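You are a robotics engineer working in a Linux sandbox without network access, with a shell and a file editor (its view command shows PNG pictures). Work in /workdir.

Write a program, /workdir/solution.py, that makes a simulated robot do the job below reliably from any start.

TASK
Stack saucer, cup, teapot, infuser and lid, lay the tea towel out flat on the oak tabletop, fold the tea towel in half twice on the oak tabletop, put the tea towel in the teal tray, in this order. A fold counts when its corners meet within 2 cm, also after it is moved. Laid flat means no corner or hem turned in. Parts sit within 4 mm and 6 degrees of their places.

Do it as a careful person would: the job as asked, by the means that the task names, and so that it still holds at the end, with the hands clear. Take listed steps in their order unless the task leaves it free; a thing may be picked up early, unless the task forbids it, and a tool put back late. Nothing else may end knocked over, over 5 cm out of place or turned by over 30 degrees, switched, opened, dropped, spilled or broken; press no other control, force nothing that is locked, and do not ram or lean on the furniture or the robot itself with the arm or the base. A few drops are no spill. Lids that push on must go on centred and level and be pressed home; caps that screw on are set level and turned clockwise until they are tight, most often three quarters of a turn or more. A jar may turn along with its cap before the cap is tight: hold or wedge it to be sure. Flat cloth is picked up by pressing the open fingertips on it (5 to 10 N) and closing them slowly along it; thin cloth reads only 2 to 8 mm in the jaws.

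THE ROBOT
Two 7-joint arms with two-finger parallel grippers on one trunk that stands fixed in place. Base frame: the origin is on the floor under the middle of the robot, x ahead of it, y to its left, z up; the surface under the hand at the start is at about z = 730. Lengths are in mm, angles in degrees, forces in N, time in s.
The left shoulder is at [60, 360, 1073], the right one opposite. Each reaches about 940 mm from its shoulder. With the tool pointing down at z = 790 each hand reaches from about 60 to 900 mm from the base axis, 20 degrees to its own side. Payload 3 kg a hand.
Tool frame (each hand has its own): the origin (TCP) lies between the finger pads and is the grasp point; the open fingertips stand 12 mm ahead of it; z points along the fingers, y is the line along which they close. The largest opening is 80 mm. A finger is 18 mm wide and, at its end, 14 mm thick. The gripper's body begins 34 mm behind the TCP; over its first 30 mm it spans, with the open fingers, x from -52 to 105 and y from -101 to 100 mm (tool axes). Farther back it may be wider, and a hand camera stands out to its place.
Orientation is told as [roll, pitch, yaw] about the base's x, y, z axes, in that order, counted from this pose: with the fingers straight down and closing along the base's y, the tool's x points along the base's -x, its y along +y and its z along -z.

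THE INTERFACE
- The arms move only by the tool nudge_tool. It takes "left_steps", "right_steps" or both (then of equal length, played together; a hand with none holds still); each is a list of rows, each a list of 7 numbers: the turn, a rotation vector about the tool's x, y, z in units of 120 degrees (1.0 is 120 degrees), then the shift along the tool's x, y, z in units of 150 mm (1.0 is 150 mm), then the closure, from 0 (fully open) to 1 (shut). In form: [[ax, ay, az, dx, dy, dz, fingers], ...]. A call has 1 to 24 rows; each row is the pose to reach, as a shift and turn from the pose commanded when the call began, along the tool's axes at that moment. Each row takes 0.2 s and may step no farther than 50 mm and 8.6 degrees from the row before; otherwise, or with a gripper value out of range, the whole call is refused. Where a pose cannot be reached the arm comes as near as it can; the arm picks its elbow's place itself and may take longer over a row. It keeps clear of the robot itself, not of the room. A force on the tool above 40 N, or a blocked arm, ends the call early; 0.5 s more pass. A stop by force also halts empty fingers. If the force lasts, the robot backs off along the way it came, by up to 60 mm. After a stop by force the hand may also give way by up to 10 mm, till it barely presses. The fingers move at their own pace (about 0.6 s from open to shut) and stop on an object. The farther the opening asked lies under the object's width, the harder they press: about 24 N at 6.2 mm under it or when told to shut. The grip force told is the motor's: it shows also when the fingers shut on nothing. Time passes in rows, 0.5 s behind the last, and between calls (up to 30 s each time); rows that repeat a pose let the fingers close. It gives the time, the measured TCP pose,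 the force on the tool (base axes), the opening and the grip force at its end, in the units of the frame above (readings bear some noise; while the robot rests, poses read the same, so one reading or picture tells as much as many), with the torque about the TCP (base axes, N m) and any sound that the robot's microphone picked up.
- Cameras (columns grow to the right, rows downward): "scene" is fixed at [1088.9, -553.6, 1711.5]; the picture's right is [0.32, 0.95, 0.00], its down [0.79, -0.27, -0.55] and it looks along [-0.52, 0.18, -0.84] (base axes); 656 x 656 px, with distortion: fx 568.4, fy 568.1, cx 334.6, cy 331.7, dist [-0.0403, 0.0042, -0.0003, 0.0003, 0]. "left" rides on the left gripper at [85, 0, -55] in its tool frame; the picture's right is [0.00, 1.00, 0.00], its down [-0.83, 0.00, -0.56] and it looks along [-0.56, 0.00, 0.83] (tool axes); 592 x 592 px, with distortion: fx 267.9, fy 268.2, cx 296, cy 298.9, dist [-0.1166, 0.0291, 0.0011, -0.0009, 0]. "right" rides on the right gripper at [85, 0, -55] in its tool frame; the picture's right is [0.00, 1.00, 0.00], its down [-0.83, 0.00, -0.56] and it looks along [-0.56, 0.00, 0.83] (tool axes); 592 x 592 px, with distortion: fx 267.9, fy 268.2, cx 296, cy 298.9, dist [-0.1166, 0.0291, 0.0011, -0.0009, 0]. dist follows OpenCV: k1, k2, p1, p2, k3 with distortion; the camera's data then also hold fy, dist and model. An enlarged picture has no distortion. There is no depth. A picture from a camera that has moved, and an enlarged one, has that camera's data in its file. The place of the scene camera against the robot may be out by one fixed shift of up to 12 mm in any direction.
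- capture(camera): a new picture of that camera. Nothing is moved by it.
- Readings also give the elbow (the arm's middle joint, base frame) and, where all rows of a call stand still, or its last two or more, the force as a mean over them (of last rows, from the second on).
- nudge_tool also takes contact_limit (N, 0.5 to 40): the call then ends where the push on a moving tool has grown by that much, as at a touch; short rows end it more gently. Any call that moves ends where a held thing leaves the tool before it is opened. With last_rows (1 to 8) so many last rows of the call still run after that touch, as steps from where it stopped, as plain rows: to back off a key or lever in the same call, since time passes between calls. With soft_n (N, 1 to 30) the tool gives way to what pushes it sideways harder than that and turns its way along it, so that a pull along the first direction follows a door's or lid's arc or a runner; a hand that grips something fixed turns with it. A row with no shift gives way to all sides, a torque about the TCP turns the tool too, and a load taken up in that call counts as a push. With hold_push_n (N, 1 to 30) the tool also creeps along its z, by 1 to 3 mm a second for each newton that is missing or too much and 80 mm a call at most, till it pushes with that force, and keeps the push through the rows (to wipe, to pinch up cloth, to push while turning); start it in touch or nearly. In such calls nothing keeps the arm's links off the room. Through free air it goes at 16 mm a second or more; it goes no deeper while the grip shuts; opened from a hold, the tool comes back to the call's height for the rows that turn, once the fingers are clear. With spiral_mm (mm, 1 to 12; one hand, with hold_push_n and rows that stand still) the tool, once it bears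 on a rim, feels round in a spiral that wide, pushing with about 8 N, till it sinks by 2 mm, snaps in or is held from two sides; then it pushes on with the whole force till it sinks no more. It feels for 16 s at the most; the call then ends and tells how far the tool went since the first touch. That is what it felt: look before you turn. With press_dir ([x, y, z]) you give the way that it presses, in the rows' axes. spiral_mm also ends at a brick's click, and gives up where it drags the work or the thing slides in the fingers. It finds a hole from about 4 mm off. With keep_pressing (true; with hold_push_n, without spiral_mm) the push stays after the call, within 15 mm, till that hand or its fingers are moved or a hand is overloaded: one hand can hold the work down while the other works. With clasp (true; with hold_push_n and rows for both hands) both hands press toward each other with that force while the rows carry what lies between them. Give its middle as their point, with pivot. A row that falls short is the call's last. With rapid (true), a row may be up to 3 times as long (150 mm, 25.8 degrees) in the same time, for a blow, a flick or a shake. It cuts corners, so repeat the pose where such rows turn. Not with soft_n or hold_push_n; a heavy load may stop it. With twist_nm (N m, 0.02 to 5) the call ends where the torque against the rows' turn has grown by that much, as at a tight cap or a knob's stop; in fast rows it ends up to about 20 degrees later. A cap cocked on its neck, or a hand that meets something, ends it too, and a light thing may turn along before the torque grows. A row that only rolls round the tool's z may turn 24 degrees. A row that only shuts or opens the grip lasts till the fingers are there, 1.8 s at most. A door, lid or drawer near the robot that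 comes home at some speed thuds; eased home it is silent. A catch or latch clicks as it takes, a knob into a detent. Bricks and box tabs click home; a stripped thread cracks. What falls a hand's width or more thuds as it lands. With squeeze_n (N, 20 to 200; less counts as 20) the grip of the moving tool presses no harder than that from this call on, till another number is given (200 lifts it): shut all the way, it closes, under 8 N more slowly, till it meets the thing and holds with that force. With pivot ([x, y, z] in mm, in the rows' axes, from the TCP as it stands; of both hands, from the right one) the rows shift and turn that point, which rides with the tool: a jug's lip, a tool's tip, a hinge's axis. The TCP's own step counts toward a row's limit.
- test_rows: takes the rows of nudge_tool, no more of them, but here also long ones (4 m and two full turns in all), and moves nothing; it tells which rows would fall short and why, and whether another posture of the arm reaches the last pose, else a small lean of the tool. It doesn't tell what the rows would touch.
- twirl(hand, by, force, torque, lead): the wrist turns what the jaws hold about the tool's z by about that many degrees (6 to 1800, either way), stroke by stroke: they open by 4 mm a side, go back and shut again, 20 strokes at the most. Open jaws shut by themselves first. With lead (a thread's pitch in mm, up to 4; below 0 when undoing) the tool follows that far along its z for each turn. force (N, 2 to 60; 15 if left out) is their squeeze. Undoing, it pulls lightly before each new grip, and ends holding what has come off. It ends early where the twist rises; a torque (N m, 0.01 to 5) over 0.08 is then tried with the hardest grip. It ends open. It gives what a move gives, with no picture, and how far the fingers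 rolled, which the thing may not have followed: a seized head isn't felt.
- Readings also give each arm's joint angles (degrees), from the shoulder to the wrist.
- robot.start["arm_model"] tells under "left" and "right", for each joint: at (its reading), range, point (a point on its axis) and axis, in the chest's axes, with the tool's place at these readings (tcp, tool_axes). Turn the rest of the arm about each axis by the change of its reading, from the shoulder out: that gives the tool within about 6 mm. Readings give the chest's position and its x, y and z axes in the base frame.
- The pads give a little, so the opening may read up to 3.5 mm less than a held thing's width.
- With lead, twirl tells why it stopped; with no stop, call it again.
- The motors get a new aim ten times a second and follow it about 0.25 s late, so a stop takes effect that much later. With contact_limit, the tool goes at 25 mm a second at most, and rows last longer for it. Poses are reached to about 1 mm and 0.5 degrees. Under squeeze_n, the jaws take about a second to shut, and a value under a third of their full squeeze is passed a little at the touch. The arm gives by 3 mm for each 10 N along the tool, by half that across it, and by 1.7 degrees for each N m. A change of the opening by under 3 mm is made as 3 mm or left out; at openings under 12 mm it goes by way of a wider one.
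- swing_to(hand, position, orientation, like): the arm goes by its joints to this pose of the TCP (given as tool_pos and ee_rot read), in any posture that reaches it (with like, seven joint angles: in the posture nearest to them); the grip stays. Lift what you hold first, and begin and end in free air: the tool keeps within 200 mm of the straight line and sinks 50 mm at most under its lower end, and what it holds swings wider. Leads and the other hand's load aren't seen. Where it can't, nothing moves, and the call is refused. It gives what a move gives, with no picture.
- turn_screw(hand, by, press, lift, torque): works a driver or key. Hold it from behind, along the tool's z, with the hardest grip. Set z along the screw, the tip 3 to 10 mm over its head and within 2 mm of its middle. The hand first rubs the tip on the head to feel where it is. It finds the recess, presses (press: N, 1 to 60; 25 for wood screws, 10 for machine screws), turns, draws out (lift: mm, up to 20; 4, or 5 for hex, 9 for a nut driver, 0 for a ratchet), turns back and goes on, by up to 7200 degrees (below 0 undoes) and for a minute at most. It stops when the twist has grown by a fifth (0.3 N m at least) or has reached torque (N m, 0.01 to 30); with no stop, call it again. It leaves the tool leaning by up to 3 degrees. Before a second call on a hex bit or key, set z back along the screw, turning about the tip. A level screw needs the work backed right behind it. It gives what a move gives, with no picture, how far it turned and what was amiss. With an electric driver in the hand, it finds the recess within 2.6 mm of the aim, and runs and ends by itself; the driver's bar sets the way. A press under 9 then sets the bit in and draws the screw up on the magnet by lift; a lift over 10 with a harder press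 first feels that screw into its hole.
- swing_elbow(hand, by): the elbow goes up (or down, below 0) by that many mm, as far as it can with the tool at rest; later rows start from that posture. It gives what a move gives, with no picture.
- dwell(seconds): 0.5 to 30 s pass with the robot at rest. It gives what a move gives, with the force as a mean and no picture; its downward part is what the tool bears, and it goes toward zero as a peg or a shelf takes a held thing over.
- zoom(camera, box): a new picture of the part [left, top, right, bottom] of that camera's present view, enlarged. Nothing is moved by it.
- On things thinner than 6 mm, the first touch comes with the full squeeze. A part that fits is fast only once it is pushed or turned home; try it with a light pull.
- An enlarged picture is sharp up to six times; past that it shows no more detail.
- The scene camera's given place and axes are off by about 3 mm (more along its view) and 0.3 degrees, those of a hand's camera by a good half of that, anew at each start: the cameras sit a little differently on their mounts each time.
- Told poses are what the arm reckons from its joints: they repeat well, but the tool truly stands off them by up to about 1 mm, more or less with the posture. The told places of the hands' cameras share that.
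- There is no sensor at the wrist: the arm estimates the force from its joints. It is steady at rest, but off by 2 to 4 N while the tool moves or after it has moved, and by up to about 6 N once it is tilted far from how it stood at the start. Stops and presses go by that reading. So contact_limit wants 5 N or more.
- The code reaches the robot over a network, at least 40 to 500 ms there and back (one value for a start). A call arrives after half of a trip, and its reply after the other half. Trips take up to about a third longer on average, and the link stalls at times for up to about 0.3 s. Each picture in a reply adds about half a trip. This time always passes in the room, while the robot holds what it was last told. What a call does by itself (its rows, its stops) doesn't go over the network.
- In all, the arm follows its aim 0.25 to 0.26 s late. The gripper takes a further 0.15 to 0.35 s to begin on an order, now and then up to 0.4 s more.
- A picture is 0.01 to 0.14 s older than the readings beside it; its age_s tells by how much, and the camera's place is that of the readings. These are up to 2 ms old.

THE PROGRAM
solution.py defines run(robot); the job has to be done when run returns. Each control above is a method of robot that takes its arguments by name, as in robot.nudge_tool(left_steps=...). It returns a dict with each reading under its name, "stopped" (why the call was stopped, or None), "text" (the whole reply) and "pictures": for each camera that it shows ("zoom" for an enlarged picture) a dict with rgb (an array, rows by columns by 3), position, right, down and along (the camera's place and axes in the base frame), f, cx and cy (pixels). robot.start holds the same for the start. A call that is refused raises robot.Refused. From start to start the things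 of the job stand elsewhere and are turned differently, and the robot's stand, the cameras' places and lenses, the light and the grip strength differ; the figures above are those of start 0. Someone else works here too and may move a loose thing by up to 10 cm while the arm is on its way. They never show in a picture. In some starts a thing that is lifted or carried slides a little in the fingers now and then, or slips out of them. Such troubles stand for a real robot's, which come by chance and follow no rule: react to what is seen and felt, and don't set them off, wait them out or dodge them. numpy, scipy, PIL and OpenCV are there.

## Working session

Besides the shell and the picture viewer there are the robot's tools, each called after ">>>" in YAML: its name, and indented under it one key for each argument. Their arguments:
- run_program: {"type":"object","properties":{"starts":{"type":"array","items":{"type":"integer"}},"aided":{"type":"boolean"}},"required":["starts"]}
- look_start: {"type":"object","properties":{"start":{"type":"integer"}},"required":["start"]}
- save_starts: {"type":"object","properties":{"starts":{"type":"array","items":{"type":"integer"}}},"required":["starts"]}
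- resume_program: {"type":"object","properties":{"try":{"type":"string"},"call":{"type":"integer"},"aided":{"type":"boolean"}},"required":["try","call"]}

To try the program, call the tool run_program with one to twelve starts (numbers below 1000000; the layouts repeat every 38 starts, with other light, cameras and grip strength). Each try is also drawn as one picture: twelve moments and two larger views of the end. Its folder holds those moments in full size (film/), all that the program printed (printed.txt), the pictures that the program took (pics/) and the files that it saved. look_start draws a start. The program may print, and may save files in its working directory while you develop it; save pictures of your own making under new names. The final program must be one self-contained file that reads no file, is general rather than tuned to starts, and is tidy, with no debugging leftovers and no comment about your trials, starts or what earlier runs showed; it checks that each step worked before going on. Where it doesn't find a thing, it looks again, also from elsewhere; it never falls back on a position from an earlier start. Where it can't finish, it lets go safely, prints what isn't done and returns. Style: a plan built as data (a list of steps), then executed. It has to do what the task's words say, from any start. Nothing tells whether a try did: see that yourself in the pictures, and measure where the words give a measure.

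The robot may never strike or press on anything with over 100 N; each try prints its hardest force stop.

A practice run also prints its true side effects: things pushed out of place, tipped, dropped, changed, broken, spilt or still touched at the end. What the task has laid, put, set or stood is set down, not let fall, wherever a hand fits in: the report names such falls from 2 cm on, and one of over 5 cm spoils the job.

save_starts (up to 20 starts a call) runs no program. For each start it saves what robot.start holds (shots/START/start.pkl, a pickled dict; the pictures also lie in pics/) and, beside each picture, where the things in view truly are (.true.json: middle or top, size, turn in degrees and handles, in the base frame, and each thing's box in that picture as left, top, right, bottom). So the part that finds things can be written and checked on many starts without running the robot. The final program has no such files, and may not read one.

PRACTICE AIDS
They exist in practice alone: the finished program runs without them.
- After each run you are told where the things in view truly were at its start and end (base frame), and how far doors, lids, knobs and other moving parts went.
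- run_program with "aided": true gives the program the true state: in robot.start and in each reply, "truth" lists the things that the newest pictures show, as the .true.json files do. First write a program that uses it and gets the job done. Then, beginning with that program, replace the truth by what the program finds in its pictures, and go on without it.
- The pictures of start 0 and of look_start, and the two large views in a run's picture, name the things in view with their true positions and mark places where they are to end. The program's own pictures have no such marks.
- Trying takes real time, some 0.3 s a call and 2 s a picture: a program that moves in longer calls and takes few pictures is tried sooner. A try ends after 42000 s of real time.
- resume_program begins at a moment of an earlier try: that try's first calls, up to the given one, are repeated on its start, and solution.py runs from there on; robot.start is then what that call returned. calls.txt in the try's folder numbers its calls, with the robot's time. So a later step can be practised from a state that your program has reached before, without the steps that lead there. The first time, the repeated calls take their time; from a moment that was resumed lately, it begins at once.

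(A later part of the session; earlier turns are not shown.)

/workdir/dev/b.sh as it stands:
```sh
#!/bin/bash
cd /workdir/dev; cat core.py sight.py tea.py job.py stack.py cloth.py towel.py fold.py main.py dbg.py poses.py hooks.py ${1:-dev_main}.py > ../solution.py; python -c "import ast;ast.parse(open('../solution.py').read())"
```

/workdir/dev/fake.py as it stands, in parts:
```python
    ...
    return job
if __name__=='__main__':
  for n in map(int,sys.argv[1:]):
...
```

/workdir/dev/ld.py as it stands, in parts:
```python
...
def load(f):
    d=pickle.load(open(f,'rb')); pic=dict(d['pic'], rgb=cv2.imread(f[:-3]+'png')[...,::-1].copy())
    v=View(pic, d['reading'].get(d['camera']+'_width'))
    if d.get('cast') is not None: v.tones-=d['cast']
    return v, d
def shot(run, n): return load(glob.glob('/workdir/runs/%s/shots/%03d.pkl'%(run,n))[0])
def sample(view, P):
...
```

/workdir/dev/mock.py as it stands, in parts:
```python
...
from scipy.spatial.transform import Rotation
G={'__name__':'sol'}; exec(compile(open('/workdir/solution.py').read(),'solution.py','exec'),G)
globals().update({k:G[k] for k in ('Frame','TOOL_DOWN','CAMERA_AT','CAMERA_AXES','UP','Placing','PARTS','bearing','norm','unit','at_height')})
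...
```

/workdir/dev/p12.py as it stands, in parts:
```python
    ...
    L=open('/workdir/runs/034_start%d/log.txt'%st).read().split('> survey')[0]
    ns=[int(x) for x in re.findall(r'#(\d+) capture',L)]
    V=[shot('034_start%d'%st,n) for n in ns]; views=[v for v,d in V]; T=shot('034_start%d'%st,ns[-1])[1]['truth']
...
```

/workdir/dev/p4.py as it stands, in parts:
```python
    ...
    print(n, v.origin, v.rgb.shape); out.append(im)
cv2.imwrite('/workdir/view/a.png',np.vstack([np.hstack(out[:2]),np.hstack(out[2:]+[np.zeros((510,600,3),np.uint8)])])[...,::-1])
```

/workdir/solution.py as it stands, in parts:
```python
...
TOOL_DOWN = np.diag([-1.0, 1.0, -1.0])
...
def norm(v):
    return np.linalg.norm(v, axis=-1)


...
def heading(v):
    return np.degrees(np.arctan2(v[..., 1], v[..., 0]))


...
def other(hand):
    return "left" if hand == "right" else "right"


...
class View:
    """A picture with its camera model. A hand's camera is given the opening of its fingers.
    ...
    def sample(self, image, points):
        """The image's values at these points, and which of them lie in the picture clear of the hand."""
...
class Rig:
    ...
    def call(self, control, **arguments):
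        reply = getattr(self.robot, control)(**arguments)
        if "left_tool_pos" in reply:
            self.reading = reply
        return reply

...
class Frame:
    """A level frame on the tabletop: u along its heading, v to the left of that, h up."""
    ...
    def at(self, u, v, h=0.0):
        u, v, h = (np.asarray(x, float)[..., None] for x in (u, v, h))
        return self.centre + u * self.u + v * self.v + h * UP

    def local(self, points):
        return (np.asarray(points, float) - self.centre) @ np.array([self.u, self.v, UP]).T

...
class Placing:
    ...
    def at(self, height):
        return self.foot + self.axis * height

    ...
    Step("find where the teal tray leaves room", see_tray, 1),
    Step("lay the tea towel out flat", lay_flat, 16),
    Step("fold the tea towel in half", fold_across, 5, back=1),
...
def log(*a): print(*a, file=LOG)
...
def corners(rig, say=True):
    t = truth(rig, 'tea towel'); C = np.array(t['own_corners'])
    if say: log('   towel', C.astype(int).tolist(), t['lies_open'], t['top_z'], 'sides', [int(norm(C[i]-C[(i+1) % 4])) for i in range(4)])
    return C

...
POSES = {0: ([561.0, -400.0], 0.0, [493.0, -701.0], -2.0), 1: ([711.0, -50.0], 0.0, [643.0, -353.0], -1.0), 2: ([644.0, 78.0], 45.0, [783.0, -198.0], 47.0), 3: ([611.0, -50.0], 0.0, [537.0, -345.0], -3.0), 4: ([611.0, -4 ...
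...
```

```bash
cd /workdir; sed -n 18,75p runs/063_start495/log.txt | cut -c1-210
```

```text
#22 nudge_tool R[3] [610.9, -119.6, 749.1] [0.0, -0.1, 51.6] F[1.8, -1.7, 2.9] w42.1/0 t=42.5 real=21 
#23 nudge_tool R[13] [611.6, -119.0, 749.9] [0.3, -0.6, 51.8] F[1.77, -0.5, 8.74] w12.9/7 t=53.0 real=176 STOP stopped in row 13 (right hand): the held thing left the tool; the commanded pose is now the measure
#24 nudge_tool R[1] [611.0, -119.1, 749.4] [-0.2, -0.4, 51.8] F[3.6, -1.6, 7.9] w12.9/8 t=54.0 real=21 
   > gathered TRUE[[-94,9,2],[-131,-59,2],[-100,-37,41],[51,101,1]] 0.26
#25 nudge_tool R[2] [610.3, -119.5, 752.4] [-0.2, -0.2, 51.8] F[1.6, -2.4, 0.4] w12.9/2 t=56.2 real=37 
#26 nudge_tool R[1] [610.3, -119.6, 752.4] [-0.2, -0.2, 51.8] F[1.58, -2.35, 0.43] w12.9/3 t=57.2 real=15 
#27 nudge_tool R[4] [610.0, -119.6, 753.2] [-0.1, 0.0, 51.8] F[1.55, -2.32, 2.08] w5.5/25 t=59.4 real=41 
   > pinch ((5.50 25.40)) TRUE[[-92,-2,1],[-129,-61,2],[-103,-31,48],[51,101,1]] 0.26
   > station right 0 29.09 [-160.0, -100.0, 390.0]
#29 nudge_tool R[21] [565.1, -148.0, 1473.9] [-17.0, -7.6, 88.1] F[1.6, -2.3, 0.0] w4.7/42 t=65.2 real=119 
#30 nudge_tool R[3] [555.0, -154.8, 1576.4] [-38.4, -11.1, 99.1] F[0.6, -2.3, 0.4] w4.3/42 t=66.8 real=33 
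   > convey TRUE[[-180,-50,819],[-141,-101,801],[-211,-71,606],[-100,-52,549]] 0.12
#32 nudge_tool L[21] [614.5, 158.2, 1213.0] [-53.1, -66.6, -49.7] F[-3.2, -1.3, 0.4] w80.0/0 t=72.2 real=102 
#33 nudge_tool L[4] [613.9, 49.4, 1230.6] [3.0, -85.0, -109.5] F[-3.2, -4.4, 0.5] w80.0/0 t=73.8 real=32 
#34 capture left real=11 
   > look LOW3[614,-111,1279] next+54
#35 nudge_tool L[4] [532.4, 58.0, 1230.1] [0.2, -85.0, -84.7] F[-0.8, -4.8, 0.1] w80.0/0 t=76.1 real=37 
#36 capture left real=10 
   > look LOW3[614,-112,1278] next+55
#37 nudge_tool L[4] [453.2, 35.0, 1230.0] [-2.0, -85.0, -60.3] F[-1.2, -3.6, 2.2] w80.0/0 t=78.3 real=35 
#38 capture left real=11 
   > look LOW3[614,-111,1278] next+55
   > lowest [553.4, -17.0, 1256.1] LOW3[614,-111,1278] next+55 True length 349.03
#40 nudge_tool L[9] [613.9, 50.2, 1335.5] [0.6, -84.9, -107.2] F[-3.1, -2.5, -0.7] w80.0/0 t=82.2 real=49 
#41 capture left real=9 
   > look LOW3[616,-112,1278] next+55
#42 nudge_tool L[4] [531.8, 57.6, 1336.0] [3.4, -85.1, -87.9] F[-2.8, -2.7, 2.4] w80.0/0 t=84.7 real=38 
#43 capture left real=9 
   > look LOW3[614,-112,1278] next+55
#44 nudge_tool L[4] [453.4, 34.8, 1336.2] [-1.5, -85.2, -60.9] F[-0.5, -2.9, 1.1] w80.0/0 t=86.8 real=34 
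#45 capture left real=8 
   > look LOW3[614,-111,1279] next+54
   > lowest [613.7, -115.9, 1276.5] LOW3[614,-111,1279] next+54 True length 308.62
#47 nudge_tool L[9] [611.4, -100.8, 1236.0] [179.6, -54.9, 102.7] F[-0.3, -4.1, 1.0] w80.0/0 t=90.7 real=54 
#48 nudge_tool L[5] [614.7, -115.0, 1297.3] [179.7, -55.0, 102.6] F[-0.93, -5.4, 1.6] w2.0/42 t=93.8 real=61 
#49 capture left real=8 
   > air 0.00 2.00 l:c3@22 r:c1@48 sides[65,216,130,284] 
#50 nudge_tool L[14] [557.3, -13.6, 1396.7] [10.4, -12.2, -78.8] F[-1.1, -1.4, 0.1] w2.0/42 R[14] [611.5, -257.2, 1396.5] [-4.0, 0.4, 101.8] F[1.4, -1.3, 0.4] w4.3/42 t=98.1 real=98 
   > level l:c3@21 r:c1@53 sides[77,270,118,219]
   > choose hand the towel over 3.10 276.37 ((l [-182.0, 57.0, 630.0] -69) (r [-97.0, -177.0, 630.0] 109))
#52 nudge_tool L[2] [529.2, 1.4, 1360.3] [2.5, -3.3, -70.3] F[-1.4, 0.5, 1.1] w2.0/42 R[2] [615.9, -232.5, 1360.4] [0.3, -0.2, 109.8] F[0.5, -1.4, -1.0] w4.3/42 t=100.0 real=32 
   > convey TRUE[[-138,-132,607],[-95,-190,579],[-231,37,521],[-192,77,636]] 0.25
#53 nudge_tool R[1] [616.2, -232.6, 1359.9] [0.3, -0.2, 110.1] F[0.52, -1.4, -0.86] w80.0/0 t=101.7 real=31 
#54 nudge_tool R[3] [659.7, -355.7, 1361.0] [-3.7, 1.3, 110.0] F[0.8, -1.6, 0.7] w80.0/0 t=103.2 real=23 
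   > station left 0 4.92 [-120.0, -20.0, 345.0]
#56 nudge_tool L[9] [592.2, -75.3, 1532.3] [48.7, -22.0, -111.3] F[-0.4, -2.9, 1.1] w2.0/41 t=106.3 real=48 
   > convey TRUE[[-124,-15,448],[-107,-102,371],[-84,-14,598],[-118,3,798]] 0.17
#58 nudge_tool R[13] [632.7, -287.4, 1185.4] [-1.1, -84.8, 101.5] F[0.1, -0.1, 1.4] w80.0/0 t=110.1 real=50 
#59 capture right real=9 
   > look LOW1[595,-153,1098] next+78
#60 nudge_tool R[4] [550.4, -286.2, 1185.1] [2.1, -84.9, 76.3] F[0.5, 0.6, 0.8] w80.0/0 t=112.3 real=30 
#61 capture right real=9 
   > look LOW1[596,-153,1098] next+79
#62 nudge_tool R[4] [474.0, -255.1, 1185.4] [1.8, -84.9, 54.6] F[0.8, -0.8, 1.8] w80.0/0 t=114.6 real=32 
#63 capture right real=8 
   > look LOW1[595,-154,1098] next+79
   > lowest [594.7, -152.0, 1098.5] LOW1[595,-154,1098] next+79 True length 439.05
#65 nudge_tool R[9] [591.6, -166.8, 1058.4] [179.5, -55.0, -102.8] F[-0.9, 1.2, 1.1] w80.0/0 t=118.5 real=45 
```

```bash
cd /workdir; cat > /tmp/nt.py <<'E'
import sys,pickle,numpy as np,cv2,re,glob
G={'__name__':'sol'}; exec(compile(open('/workdir/solution.py').read(),'solution.py','exec'),G); globals().update(G)
ims=[]
for d in sorted(glob.glob('/workdir/runs/063*'))+sorted(glob.glob('/workdir/runs/062*')):
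    L=open(d+'/log.txt').read().split('\n'); cap=None; s=int(d.split('start')[1]); c,a,_,_=POSES[s%38]; T=Frame((*c,0),a)
    for i,l in enumerate(L):
        m=re.match(r'#(\d+) capture',l)
        if m: cap=int(m.group(1))
        if l.startswith('   > tips'):
            k=pickle.load(open(d+'/shots/%03d.pkl'%cap,'rb')); v=View(dict(k['pic'],rgb=cv2.imread(d+'/shots/%03d.png'%cap)))
            C=np.array(k['truth']['tea towel']['own_corners'],float); p=np.array(k['reading'][other(k['camera'])+'_tool_pos']); a=np.argmin(norm(C-p))
            B,D=C[a^1],C[3-a]; m=T.local((B+D)/2)
            P=T.at(*np.meshgrid(m[0]+np.arange(170,-50,-1.),m[1]+np.arange(140,-140,-1.),indexing='ij'),2.)
            im=v.sample(v.rgb,P)[0].copy()
            for q,col in ((T.local(B),(0,0,255)),(T.local(D),(255,0,0))): cv2.circle(im,(int(m[1]+140-q[1]),int(m[0]+170-q[0])),4,col,1)
            cv2.putText(im,'%d #%d'%(s,cap),(3,14),0,0.5,(0,255,0),1); ims.append(im)
ims=ims[:24]; cols=6
cv2.imwrite('/workdir/view/a.png',np.vstack([np.hstack(ims[i:i+cols]) for i in range(0,len(ims),cols)]))
E
python /tmp/nt.py
```

```text
(no output)
```

View /workdir/view/a.png

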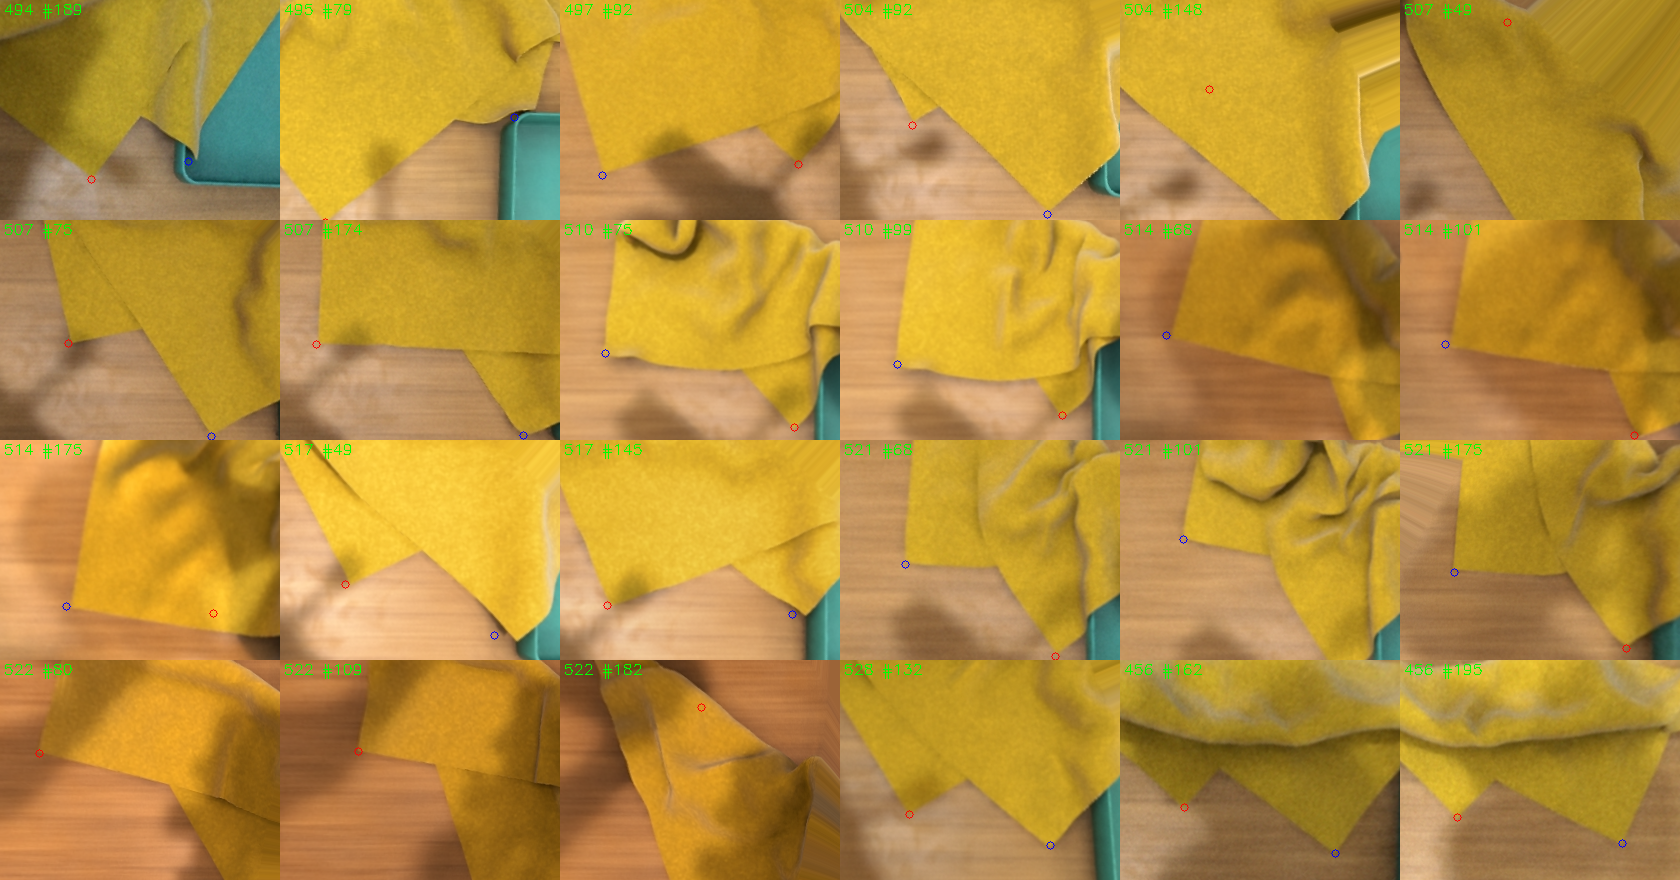

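```bash
cd /workdir; cat > /tmp/tp.py <<'E'
import re,glob,numpy as np,ast
G={'__name__':'sol'}; exec(compile(open('/workdir/solution.py').read(),'solution.py','exec'),G); globals().update(G)
for d in sorted(glob.glob('/workdir/runs/063*')):
    L=open(d+'/log.txt').read().split('\n')
    for i,l in enumerate(L):
        if l.startswith('   > choose hang the towel by') and '((l' in l:
            m=re.search(r'\(l (\[.*?\]) (-?\d+)\) \(r (\[.*?\])',l); pl,pr=np.array(ast.literal_eval(m[1])),np.array(ast.literal_eval(m[3])); cost=l.split()[6]
        if l.startswith('   > crown l'): a,c=[int(x) for x in re.findall(r':c(\d)@',l)]
        if l.startswith('   > convey'): cv=l
        if l.startswith('   > stretch'): st=l
        if l.startswith('   > tips'):
            F=Frame((*(pl+pr)[:2]/2,0),heading(pr-pl)); g=lambda s:F.local(np.array(ast.literal_eval(re.search(r'TRUE(\[\[.*\]\])',s)[1]),float)).astype(int)
            C,C0,S=g(cv),g(l),g(st); nxt=[x for x in L[i+1:i+4] if x.startswith('   > ')][:1]
            print(d[-3:],cost,pl[:2].astype(int),pr[:2].astype(int),'hang',(S[a^1]-[0,S[a][1],-730]).tolist(),(S[c^1]-[0,S[a][1],-730]).tolist(),'laid Ltip',C[a^1][:2].tolist(),'Rtip',C[c^1][:2].tolist(),'after',C0[a^1][:2].tolist(),C0[c^1][:2].tolist(),nxt[0][5:12] if nxt else '', nxt[0][38:70] if nxt and 'FAIL' in nxt[0] else '')
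E
python /tmp/tp.py; grep -n -A6 "> tips" runs/063_start522/log.txt | cut -c1-250 | head -16
```

```text
494 its [-58  57] [  58 -377] hang [-59, -31, 87] [48, -34, 72] laid Ltip [-84, -164] Rtip [28, -180] after [-85, -171] [13, -179] reach 0 
495 its [140  65] [ 139 -384] hang [-102, -35, 120] [84, -43, 128] laid Ltip [-96, -170] Rtip [88, -76] after [-124, -184] [64, -79] reach 0 
497 its [139 184] [ 139 -264] hang [-98, -25, 117] [79, -22, 111] laid Ltip [-99, -177] Rtip [78, -137] after [-82, -164] [113, -151] reach 0 
504 its [58 57] [ -58 -377] hang [-77, 100, 141] [81, -67, 145] laid Ltip [-84, -112] Rtip [68, -178] after [-99, -126] [53, -178] reach 0 
504 its [58 57] [ -58 -377] hang [-69, 42, 113] [66, 24, 101] laid Ltip [-66, -39] Rtip [78, -165] after [-75, -41] [62, -171] FAILED   the towel's next corner did not
507 its [72 34] [-152 -354] hang [-39, 68, 144] [94, -19, 100] laid Ltip [-91, 50] Rtip [106, -174] after [-100, 51] [102, -170] FAILED   the towel's next corner did not
507 its [72 34] [-152 -354] hang [-84, 5, 111] [100, -31, 139] laid Ltip [-88, -128] Rtip [87, -158] after [-103, -141] [65, -150] reach 0 
507 its [72 34] [-152 -354] hang [-105, -28, 124] [101, -82, 132] laid Ltip [-106, -150] Rtip [107, -151] after [-120, -161] [105, -137] reach 0 
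510 its [158 117] [  41 -317] hang [-90, -40, 126] [80, -46, 125] laid Ltip [-100, -147] Rtip [82, -148] after [-62, -131] [138, -152] FAILED   the hands do not get to the tow
510 its [158 117] [  41 -317] hang [-80, -42, 114] [73, -34, 124] laid Ltip [-80, -174] Rtip [73, -141] after [-45, -144] [127, -149]  
514 its [152  94] [ -72 -294] hang [-100, -42, 120] [82, -66, 143] laid Ltip [-106, -166] Rtip [86, -135] after [-83, -153] [132, -151]  
514 its [152  94] [ -72 -294] hang [-95, -45, 110] [91, -60, 137] laid Ltip [-96, -174] Rtip [93, -138] after [-81, -167] [127, -149]  
514 its [152  94] [ -72 -294] hang [-77, -104, 149] [79, 48, 128] laid Ltip [-75, -171] Rtip [75, -92] after [-31, -173] [99, -106] FAILED   the towel's next corner did not
517 its [58 57] [ -58 -377] hang [-70, 38, 123] [91, -37, 110] laid Ltip [-54, -143] Rtip [116, -167] after [-67, -157] [90, -168] reach 0 
517 its [58 57] [ -58 -377] hang [-77, -26, 110] [76, 22, 96] laid Ltip [-75, -161] Rtip [81, -143] after [-94, -164] [87, -124] reach 0 
521 its [158 117] [  41 -317] hang [-79, -78, 139] [89, -58, 126] laid Ltip [-80, -149] Rtip [83, -168] after [-34, -128] [134, -178]  
521 its [158 117] [  41 -317] hang [-80, 23, 115] [62, -71, 151] laid Ltip [-89, -115] Rtip [68, -168] after [-56, -81] [127, -177]  
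521 its [158 117] [  41 -317] hang [-83, -25, 109] [97, -56, 141] laid Ltip [-86, -158] Rtip [90, -153] after [-51, -139] [134, -168]  
522 its [59  0] [-259 -319] hang [-90, -4, 131] [94, 28, 109] laid Ltip [-88, -146] Rtip [98, -137] after [-158, -150] [91, -117] FAILED   the hands do not get to the tow
522 its [59  0] [-259 -319] hang [-94, -31, 143] [83, -8, 92] laid Ltip [-94, -139] Rtip [82, -178] after [-127, -152] [69, -177] FAILED   the hands do not get to the tow
522 its [59  0] [-259 -319] hang [-68, 89, 102] [69, -33, 116] laid Ltip [-108, 14] Rtip [77, -161] after [-134, 9] [36, -166] FAILED   the towel's next corner did not
528 its [78 57] [ -38 -377] hang [-70, -46, 117] [73, -49, 137] laid Ltip [-67, -153] Rtip [77, -165] after [-88, -171] [55, -166] reach 0 
98:   > tips [-151.6, 21.7, 0.0] (([130.0, 54.0] 54) ([82.0, 43.0] 59) ([-90.0, 60.0] 94)) TRUE[[-248,-141,1],[-174,-262,5],[-94,59,1],[71,27,35]] 0.48
99-#82 nudge_tool R[17] [281.6, -627.3, 1088.6] [0.2, -0.3, -50.0] F[-0.2, 0.8, 0.2] w80.1/0 t=138.5 real=69 
100-   > FAILED lay the tea towel out flat the hands do not get to the towel 138.50
101-   > STEP lay the tea towel out flat 138.50
102-   > station left 0 4.92 [-120.0, -20.0, 345.0]
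103-#84 nudge_tool L[21] [554.1, -20.0, 1501.2] [-7.3, -35.6, -27.4] F[2.0, 1.0, 0.1] w1.8/27 t=143.9 real=65 
104-#85 nudge_tool L[1] [541.9, -21.5, 1532.0] [-13.5, -38.1, -17.4] F[2.2, 1.5, 1.6] w1.8/27 t=145.1 real=13 
--
139:   > tips [-151.6, 21.7, 0.0] (([123.0, 46.0] 55) ([-114.0, 40.0] 95) ([-273.0, -83.0] 95)) TRUE[[-275,-83,1],[-233,-255,30],[-118,39,1],[77,25,34]] 0.5
140-#111 nudge_tool R[17] [281.5, -626.7, 1088.9] [0.2, -0.2, -50.3] F[0.9, 0.1, -0.6] w80.1/0 t=192.0 real=79 
141-   > FAILED lay the tea towel out flat the hands do not get to the towel 192.00
142-   > STEP lay the tea towel out flat 192.00
143-   > choose set the towel down 2.07 69.00 ((l [-160.0, -20.0, 35.0] 165))
144-#113 nudge_tool L[21] [652.1, -22.7, 1062.1] [0.3, 0.1, 165.4] F[0.9, 0.1, 0.5] w1.8/27 t=197.5 real=91 
145-#114 nudge_tool L[10] [502.2, -23.5, 767.2] [0.3, 0.1, 165.4] F[2.4, 1.0, 2.7] w1.8/27 t=200.2 real=50 
--
```

```bash
cd /workdir; cat > /tmp/am.py <<'E'
import sys,pickle,numpy as np,cv2,re,glob
G={'__name__':'sol'}; exec(compile(open('/workdir/solution.py').read(),'solution.py','exec'),G); globals().update(G)
ims=[]; good=[]
for d in sorted(glob.glob('/workdir/runs/06[23]*')):
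    L=open(d+'/log.txt').read().split('\n'); cap=None; s=int(d.split('start')[1])
    for i,l in enumerate(L):
        m=re.match(r'#(\d+) capture',l)
        if m: cap=int(m.group(1))
        if l.startswith('   > lowest'): lo=l
        if l.startswith('   > air'):
            k=pickle.load(open(d+'/shots/%03d.pkl'%cap,'rb')); h=k['camera']; r=k['reading']
            p=np.array(r[h+'_tool_pos']); A=Rotation.from_euler('xyz',r[h+'_ee_rot'],degrees=True).as_matrix()@TOOL_DOWN
            C=np.array(k['truth']['tea towel']['own_corners'],float); c=C[np.argmin(norm(C-p))]; loc=((c-p)@A).round().astype(int)
            w=float(l.split()[3]); im=cv2.resize(cv2.imread(d+'/shots/%03d.png'%cap)[180:520,126:466],(240,240))
            cv2.putText(im,'%d w%.1f %s'%(s,w,loc.tolist()),(3,14),0,0.5,(0,255,0),1)
            if w<0.6:
                ims.append(im); e=re.findall(r'\[([-\d., ]+)\]',lo); print(s,loc,'est-true',(np.array(eval(e[0]))-np.array(eval(e[1]))).round(), lo.split(']')[-1], [x for x in L[i-3:i] if 'nudge' in x][-1][-150:])
            else: good.append((im,loc))
print(np.percentile([g[1] for g in good],[10,50,90],axis=0))
ims=ims[:12]+[g[0] for g in good[::6]][:12]; cols=6
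while len(ims)%cols: ims.append(0*ims[0])
cv2.imwrite('/workdir/view/a.png',np.vstack([np.hstack(ims[i:i+cols]) for i in range(0,len(ims),cols)]))
E
python /tmp/am.py
```

```text
457 [ 225 -110 -322] est-true [-21. 179. 349.]  next+0 True length 488.30 #326 nudge_tool R[5] [427.2, 14.6, 1099.9] [179.8, -55.0, -71.9] F[-0.18, -4.02, -3.65] w0.0/18 t=599.3 real=8 
459 [33  8  5] est-true [-10.  27.   5.]  next+88 True length 458.04 #300 nudge_tool L[5] [526.6, -133.9, 1140.7] [-179.9, -55.0, 81.1] F[0.56, -1.71, 2.26] w0.0/16 t=609.4 real=47 
497 [ -6  -2 -22] est-true [1. 6. 2.]  next+82 True length 439.41 #65 nudge_tool R[5] [491.3, -147.8, 1118.1] [-180.0, -55.2, -86.7] F[2.86, 1.23, -1.35] w0.0/31 t=102.5 real=41 
499 [23  1 -7] est-true [-3. -3.  2.]  next+63 True length 445.09 #98 nudge_tool R[5] [451.0, -383.6, 1068.9] [-179.6, -55.0, -108.2] F[4.36, -0.8, -1.36] w0.0/23 t=136.1 real=36 
499 [ -78  -28 -127] est-true [-32. 184. -14.]  next+60 True length 478.55 #133 nudge_tool R[5] [370.7, -194.8, 1047.1] [179.2, -55.1, -83.6] F[3.88, -0.39, -1.0] w0.0/24 t=184.5 real=40 
504 [25 -2 -6] est-true [-5.  2.  3.]  next+69 True length 416.69 #65 nudge_tool L[5] [581.0, 192.8, 1187.5] [-179.4, -54.8, 101.2] F[5.05, 1.6, 4.61] w0.0/17 t=99.0 real=42 
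504 [ 32 -10   7] est-true [-10. -19.   3.]  next+88 True length 448.57 #121 nudge_tool R[5] [552.9, 83.5, 1103.5] [-179.6, -55.2, -97.4] F[-0.56, 1.21, -0.2] w0.0/17 t=201.8 real=40 
507 [33 22  3] est-true [ 11. -28.   6.]  next+90 True length 455.39 #104 nudge_tool R[5] [595.1, -123.7, 1101.4] [-179.5, -55.5, -103.2] F[0.83, 0.38, 0.36] w0.0/30 t=164.5 real=35 
507 [ 49 -36  20] est-true [-42. -38.   9.]  next+87 True length 445.27 #125 nudge_tool R[5] [574.6, -146.2, 1117.2] [-179.5, -55.5, -99.7] F[1.0, 0.73, 0.99] w0.0/29 t=186.9 real=37 
528 [-41  43 -17] est-true [ 53.  20. -44.]  next+113 False length 496.17 #46 nudge_tool R[5] [661.6, -40.1, 1060.4] [179.9, -55.0, -111.9] F[-4.39, 2.79, 1.96] w0.0/29 t=81.4 real=34 
528 [-18 -23 -39] est-true [-9. 51. -2.]  next+111 True length 444.76 #60 nudge_tool R[5] [641.4, 1.4, 1108.3] [-179.8, -54.9, -108.3] F[-4.73, 2.64, 1.84] w0.0/32 t=102.0 real=34 
[[  2.4  -4.2 -22. ]
 [ 17.    0.  -12. ]
 [ 23.6   8.6   2.6]]
```

View /workdir/view/a.png

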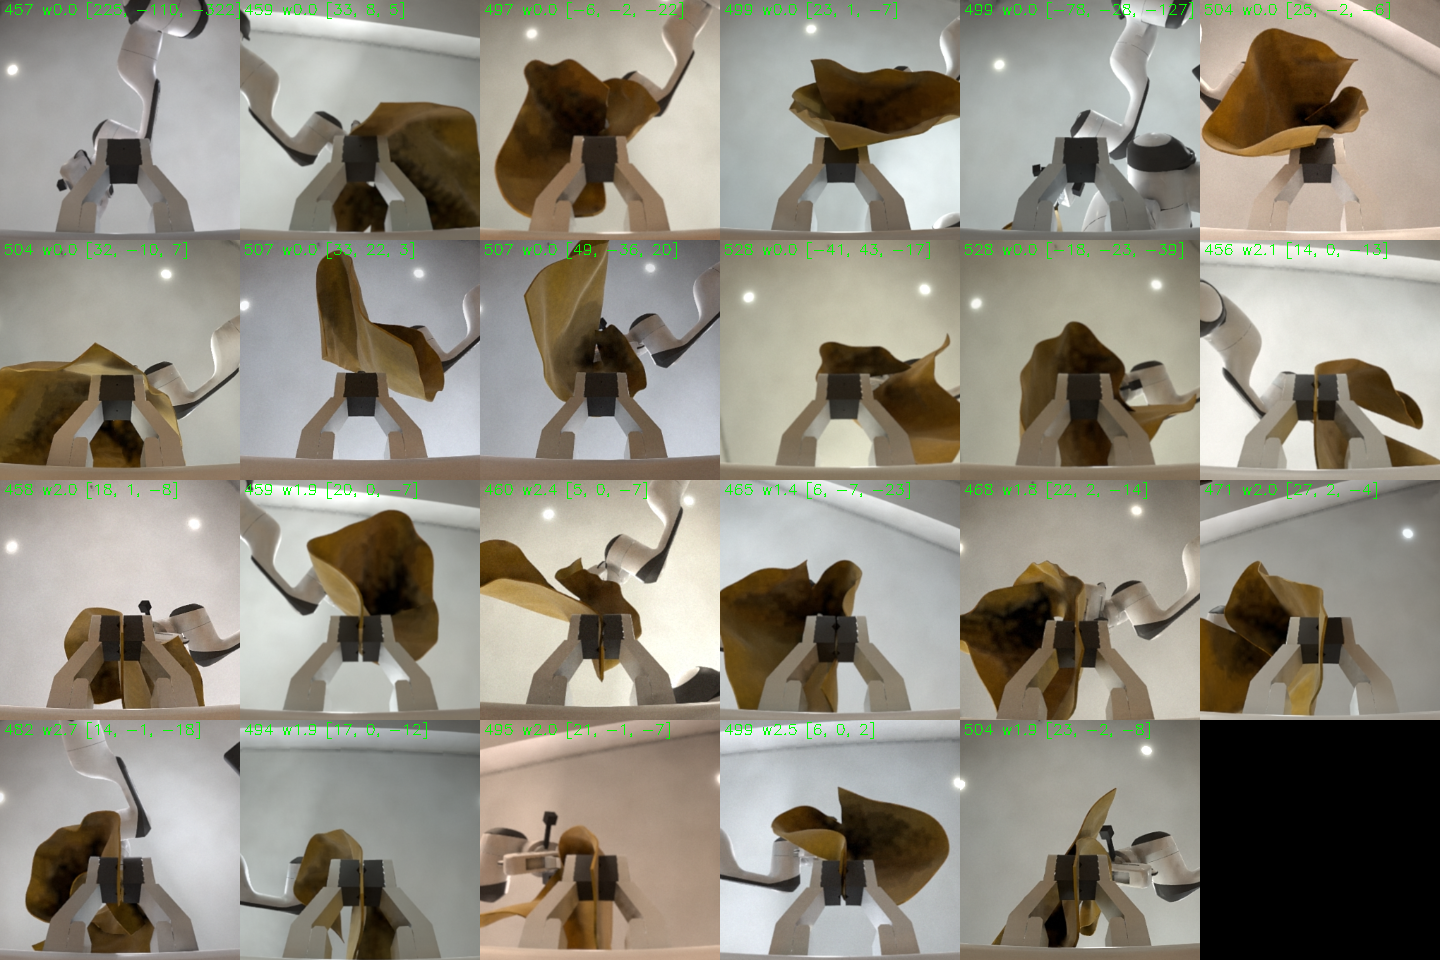

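```bash
cd /workdir; for s in 517 528; do echo == $s; grep -E "^   > (MISS|pinch|FAILED|fold|within|choose lay)" runs/063_start$s/log.txt | tail -n +3 | cut -c1-175; done; for s in 457 458 463 465; do echo == $s; grep -E "^   > (MISS|FAILED fold|FAILED put|fold|within)" runs/062_start$s/log.txt | cut -c1-165; done
```

```text
== 517
   > FAILED lay the tea towel out flat a corner or hem of the towel is turned in 162.60
   > pinch ((3.80 14.80)) TRUE[[-270,-167,1],[-199,73,1],[99,-45,30],[123,-148,1]] 0.74
   > pinch ((2.70 11.50)) TRUE[[-33,-357,5],[-142,-213,10],[67,82,64],[-125,-42,1]] 0.46
   > pinch ((3.40 0.90) (3.00 1.90)) TRUE[[100,-200,1],[92,76,1],[-264,79,1],[-266,-196,1]] 0.92
   > choose lay the fold down 47.89 16.64 ((l [-305.0, 58.0, 35.0] -89) (r [-305.0, -178.0, 35.0] 89))
   > MISS hang [[2,142,32],[-6,-134,34],[-2,-141,34],[7,134,31]] f1 [9,8] max 282 top 231 w [3.4, 3.0] t 371.0
   > MISS brush [[-7,141,1],[-2,-135,1],[3,-140,1],[6,134,1]] f1 [15,6] max 280 top 185 w [3.4, 3.0] t 374.4
   > MISS down [[-3,141,3],[-2,-136,2],[4,-141,1],[1,136,1]] f1 [7,8] max 282 top 29 w [3.4, 3.0] t 377.3
   > fold [-176.3, -59.4, 2.0] [-175.8, -58.6, 0.0] -179.87 [202.9, 283.3] [6.8, 3.8, 3.0, 0.5] 4.66 1.05 TRUE[[-77,-200,3],[-79,78,2],[-86,83,1],[-82,-193,1]] 0.5
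   > MISS fold [[-4,142,3],[-2,-136,2],[5,-141,1],[1,135,1]] f1 [8,8] max 282 top 17 w [] t 393.1
   > within 16.39 16.39
   > pinch ((2.30 31.80) (3.40 39.80)) TRUE[[-75,-179,1],[-79,58,3],[-89,77,1],[-87,-193,1]] 0.47
   > MISS thin [[-7,120,1],[-4,-117,3],[7,-136,1],[5,133,1]] f1 [18,22] max 269 top 24 w [2.3, 3.4] t 414.5
   > MISS smoothed [[-9,137,2],[3,-133,2],[9,-139,1],[-3,135,1]] f1 [7,8] max 277 top 12 w [] t 450.8
   > pinch ((8.00 36.50) (5.30 6.80)) TRUE[[-71,-178,3],[-72,54,4],[-77,62,1],[-74,-174,1]] 0.46
   > MISS pinch2 [[-3,119,3],[-1,-113,4],[3,-121,1],[1,115,1]] f1 [5,10] max 240 top 26 w [8.0, 5.3] t 477.8
   > choose lay the fold down 31.60 20.06 ((l [-77.0, -165.0, 35.0] -179) (r [-242.0, -165.0, 35.0] 0))
   > MISS hang [[18,-1,22],[-13,4,30],[-13,4,21],[8,-6,19]] f1 [11,9] max 31 top 159 w [4.6, 5.3] t 481.7
   > MISS brush [[9,0,1],[-1,5,3],[-6,2,2],[-2,-7,1]] f1 [13,6] max 15 top 112 w [4.6, 5.3] t 485.3
   > MISS down [[5,0,1],[1,5,5],[-4,3,3],[-2,-7,2]] f1 [10,6] max 12 top 34 w [4.6, 5.7] t 487.3
   > fold [-153.9, -80.6, 2.0] [-154.1, -80.8, 0.0] -96.44 [145.0, 205.2] [4.1, 4.9, 4.0, 2.5] 3.15 1.07 TRUE[[-52,-30,1],[-48,-24,5],[-48,-22,3],[-58,-22,2]] 0.27
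   > MISS fold [[5,-1,1],[0,4,5],[-3,4,3],[-2,-7,2]] f1 [10,3] max 11 top 17 w [] t 506.3
== 528
   > FAILED lay the tea towel out flat the hanging corner was not gripped 107.00
   > pinch ((3.50 42.40)) TRUE[[-63,-41,4],[46,-46,1],[-38,38,1],[-152,0,27]] 0.26
   > pinch ((2.40 16.20)) TRUE[[-168,-154,1],[18,-270,5],[-115,-41,1],[90,85,66]] 0.48
   > pinch ((3.00 2.40) (3.50 0.80)) TRUE[[97,89,10],[99,-185,1],[-260,-179,1],[-264,92,1]] 0.92
   > choose lay the fold down 87.19 2.92 
   > choose lay the fold down 102.15 -2.40 
   > choose lay the fold down 111.66 16.98 ((l [-305.0, 58.0, 35.0] -90) (r [-305.0, -178.0, 35.0] 88))
   > MISS hang [[-7,-131,34],[-1,138,34],[2,132,34],[6,-138,34]] f1 [15,6] max 275 top 230 w [3.0, 3.5] t 323.8
   > MISS brush [[-6,-132,13],[-6,139,1],[4,132,1],[8,-139,7]] f1 [17,12] max 278 top 183 w [3.0, 3.5] t 326.7
   > MISS down [[-2,-133,14],[-3,140,1],[2,132,1],[4,-139,9]] f1 [9,9] max 279 top 28 w [3.0, 3.5] t 330.5
   > fold [-176.8, -55.8, 2.0] [-176.5, -56.2, 0.0] -179.62 [201.9, 279.0] [4.3, 6.8, 1.5, 1.7] 5.55 1.03 TRUE[[-81,75,14],[-80,-199,1],[-85,-191,1],[-87,81,9]] 0.51
   > MISS fold [[-2,-133,14],[-3,140,1],[2,132,1],[4,-139,9]] f1 [9,9] max 279 top 16 w [] t 346.8
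   > within 16.66 16.66
   > pinch ((2.70 38.80) (3.80 42.20)) TRUE[[-75,57,13],[-73,-172,1],[-78,-167,1],[-81,64,8]] 0.46
   > MISS thin [[-2,-112,13],[-4,117,1],[1,112,1],[4,-118,8]] f1 [10,7] max 235 top 24 w [2.7, 3.8] t 367.8
   > MISS smoothed [[1,-132,13],[-6,139,2],[-3,131,1],[8,-138,8]] f1 [10,9] max 276 top 13 w [] t 397.6
   > pinch ((2.40 41.30) (4.10 37.70)) TRUE[[-76,65,13],[-69,-168,2],[-72,-162,1],[-81,71,9]] 0.45
   > MISS thin [[1,-113,13],[-6,119,2],[-3,113,1],[7,-119,9]] f1 [9,6] max 238 top 23 w [2.4, 4.1] t 415.6
   > MISS smoothed [[3,-130,12],[-5,138,2],[-4,126,1],[7,-135,7]] f1 [8,12] max 273 top 13 w [] t 439.7
   > FAILED fold the tea towel in half again the towel's middle line was not gripped 439.70
== 457
   > MISS hang [[-2,138,38],[14,-138,36],[-8,-136,40],[-4,137,37]] f1 [2,22] max 275 w [3.1, 3.4] t 485.4
   > MISS brush [[1,137,1],[4,-139,1],[-1,-137,1],[-3,139,1]] f1 [4,5] max 277 w [3.1, 3.4] t 488.0
   > MISS down [[1,138,1],[1,-138,1],[1,-138,5],[-2,138,5]] f1 [5,4] max 276 w [3.1, 3.1] t 490.8
   > fold [-176.8, -61.0, 2.0] [-176.4, -61.0, 0.0] -179.79 [201.0, 276.9] [4.6, 3.3, 0.4, 1.4] 3.89 1.02 TRUE[[-81,-198,1],[-82,78,1],[-82,78,5],[-78,-198,5]] 0.51
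   > MISS fold [[1,138,1],[1,-138,1],[1,-138,5],[-2,138,5]] f1 [5,4] max 276 w [] t 508.8
   > within 39.42 39.42
   > MISS pinch2 [[1,122,1],[0,-122,1],[0,-121,5],[-2,122,5]] f1 [5,4] max 244 w [7.6, 5.7] t 528.1
   > MISS hang [[-3,-8,23],[2,6,21],[4,13,28],[-3,-12,28]] f1 [6,10] max 26 w [7.6, 5.7] t 530.8
   > FAILED fold the tea towel in half again the hands did not get through with the towel 534.20
== 458
   > MISS hang [[-1,137,38],[-3,-137,37],[2,-137,37],[2,137,40]] f1 [4,6] max 274 w [3.5, 3.5] t 621.8
   > MISS brush [[-8,135,1],[-5,-136,1],[1,-137,1],[12,138,1]] f1 [20,6] max 275 w [3.5, 3.5] t 625.0
   > MISS down [[-2,137,2],[-3,-138,3],[1,-138,1],[4,139,1]] f1 [7,5] max 276 w [3.5, 3.5] t 627.6
   > fold [-61.3, -21.4, 2.0] [-61.5, -21.0, 0.0] 0.05 [199.6, 277.6] [2.6, 6.2, 1.3, 0.5] 3.90 1.02 TRUE[[-160,114,2],[-162,-161,3],[-157,-161,1],[-154,116,1]] 0.52
   > MISS fold [[-2,137,2],[-3,-138,3],[1,-138,1],[4,139,1]] f1 [7,5] max 276 w [] t 641.2
   > within 21.94 21.94
   > MISS pinch2 [[-4,121,2],[-6,-120,3],[4,-134,1],[5,133,1]] f1 [14,17] max 266 w [5.5, 5.2] t 661.3
   > MISS hang [[-75,-8,1],[75,-14,2],[86,6,1],[-86,17,1]] f1 [28,23] max 172 w [5.5, 5.2] t 663.6
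   > MISS brush [[-37,-23,2],[45,-2,2],[48,25,1],[-56,0,1]] f1 [30,26] max 106 w [5.5, 5.2] t 667.2
   > MISS down [[-47,-21,1],[53,-8,1],[46,24,1],[-52,4,1]] f1 [25,33] max 106 w [5.8, 5.2] t 669.2
   > fold [-79.7, -8.1, 2.0] [-76.1, -7.4, 0.0] -52.41 [174.7, 159.5] [0.5, 19.2, 13.5, 13.3] 23.59 0.99 TRUE[[-96,90,1],[-82,-12,1],[-51,-5,1],[-70,94,1]] 0.26
   > MISS fold [[-48,-21,1],[54,-8,1],[46,24,1],[-52,5,1]] f1 [26,33] max 106 w [] t 682.7
   > FAILED fold the tea towel in half again the towel's edges do not meet 686.60
== 463
   > MISS hang [[40,126,41],[-44,-131,37],[-40,-128,38],[44,133,38]] f1 [9,5] max 278 w [3.1, 3.1] t 370.3
   > MISS brush [[9,131,3],[-13,-137,1],[-7,-135,1],[11,140,1]] f1 [9,6] max 278 w [3.1, 3.1] t 373.4
   > MISS down [[-1,134,1],[-4,-139,2],[1,-136,1],[3,141,1]] f1 [8,6] max 280 w [3.1, 3.1] t 376.3
   > fold [-59.3, -42.7, 2.0] [-59.1, -42.4, 0.0] 14.84 [201.3, 278.4] [1.3, 6.0, 2.8, 2.0] 4.33 1.03 TRUE[[-187,64,1],[-119,-200,2],[-115,-196,1],[-185,73,1]] 0.52
   > MISS fold [[-1,133,1],[-4,-139,2],[1,-136,1],[3,141,1]] f1 [9,6] max 280 w [] t 389.5
   > within 34.34 34.34
   > MISS pinch2 [[0,115,2],[-5,-123,3],[0,-127,2],[5,135,1]] f1 [21,6] max 262 w [4.9, 3.6] t 407.2
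   > FAILED fold the tea towel in half again no way was found to lay the fold down 407.20
   > MISS hang [[-40,-127,42],[45,129,39],[41,129,38],[-45,-131,37]] f1 [8,4] max 274 w [3.1, 3.1] t 624.0
   > MISS brush [[0,-134,4],[11,136,1],[2,136,1],[-13,-138,1]] f1 [14,9] max 274 w [3.1, 3.1] t 627.2
   > MISS down [[5,-136,5],[3,137,1],[-4,137,3],[-4,-139,8]] f1 [10,7] max 276 w [3.1, 3.1] t 629.8
   > fold [-60.1, -44.4, 2.0] [-59.9, -43.5, 0.0] 15.18 [201.7, 279.2] [1.8, 4.7, 2.8, 1.9] 3.12 1.03 TRUE[[-112,-197,5],[-184,67,1],[-190,65,3],[-119,-202,8]] 0.52
   > MISS fold [[4,-136,5],[3,137,1],[-3,137,3],[-4,-139,8]] f1 [9,7] max 276 w [] t 643.0
   > within 34.25 34.25
   > MISS pinch2 [[6,-120,5],[0,122,1],[-4,121,3],[-2,-123,8]] f1 [8,5] max 244 w [5.7, 4.9] t 662.7
   > MISS hang [[7,-9,28],[0,5,23],[-4,19,29],[-3,-15,29]] f1 [11,16] max 33 w [5.7, 5.2] t 664.8
   > FAILED fold the tea towel in half again the hands did not get through with the towel 667.00
== 465
   > MISS hang [[134,11,39],[-137,-15,34],[-135,-9,34],[138,14,41]] f1 [5,7] max 276 w [3.1, 3.4] t 415.8
   > MISS brush [[-6,-133,12],[-4,139,5],[0,135,5],[10,-141,15]] f1 [18,6] max 281 w [3.1, 3.4] t 420.5
   > MISS down [[-3,-135,3],[-2,141,2],[1,136,1],[4,-142,2]] f1 [10,5] max 282 w [2.8, 3.4] t 423.2
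   > fold [-96.9, -19.6, 2.0] [-96.9, -19.6, 0.0] -89.63 [199.9, 279.2] [3.7, 3.8, 2.9, 1.5] 2.60 1.02 TRUE[[-235,81,3],[40,79,2],[38,77,1],[-242,74,2]] 0.52
   > MISS fold [[-3,-135,3],[-2,140,2],[1,137,1],[4,-142,2]] f1 [10,4] max 282 w [] t 436.7
   > within 43.31 43.31
   > MISS pinch2 [[0,-119,3],[-7,125,2],[-4,126,1],[10,-132,2]] f1 [17,3] max 258 w [5.6, 5.9] t 458.1
   > MISS hang [[2,-84,3],[-17,82,2],[-11,89,1],[27,-87,2]] f1 [26,9] max 180 w [5.6, 5.6] t 460.7
   > FAILED fold the tea towel in half again the hands did not get through with the towel 462.80
```

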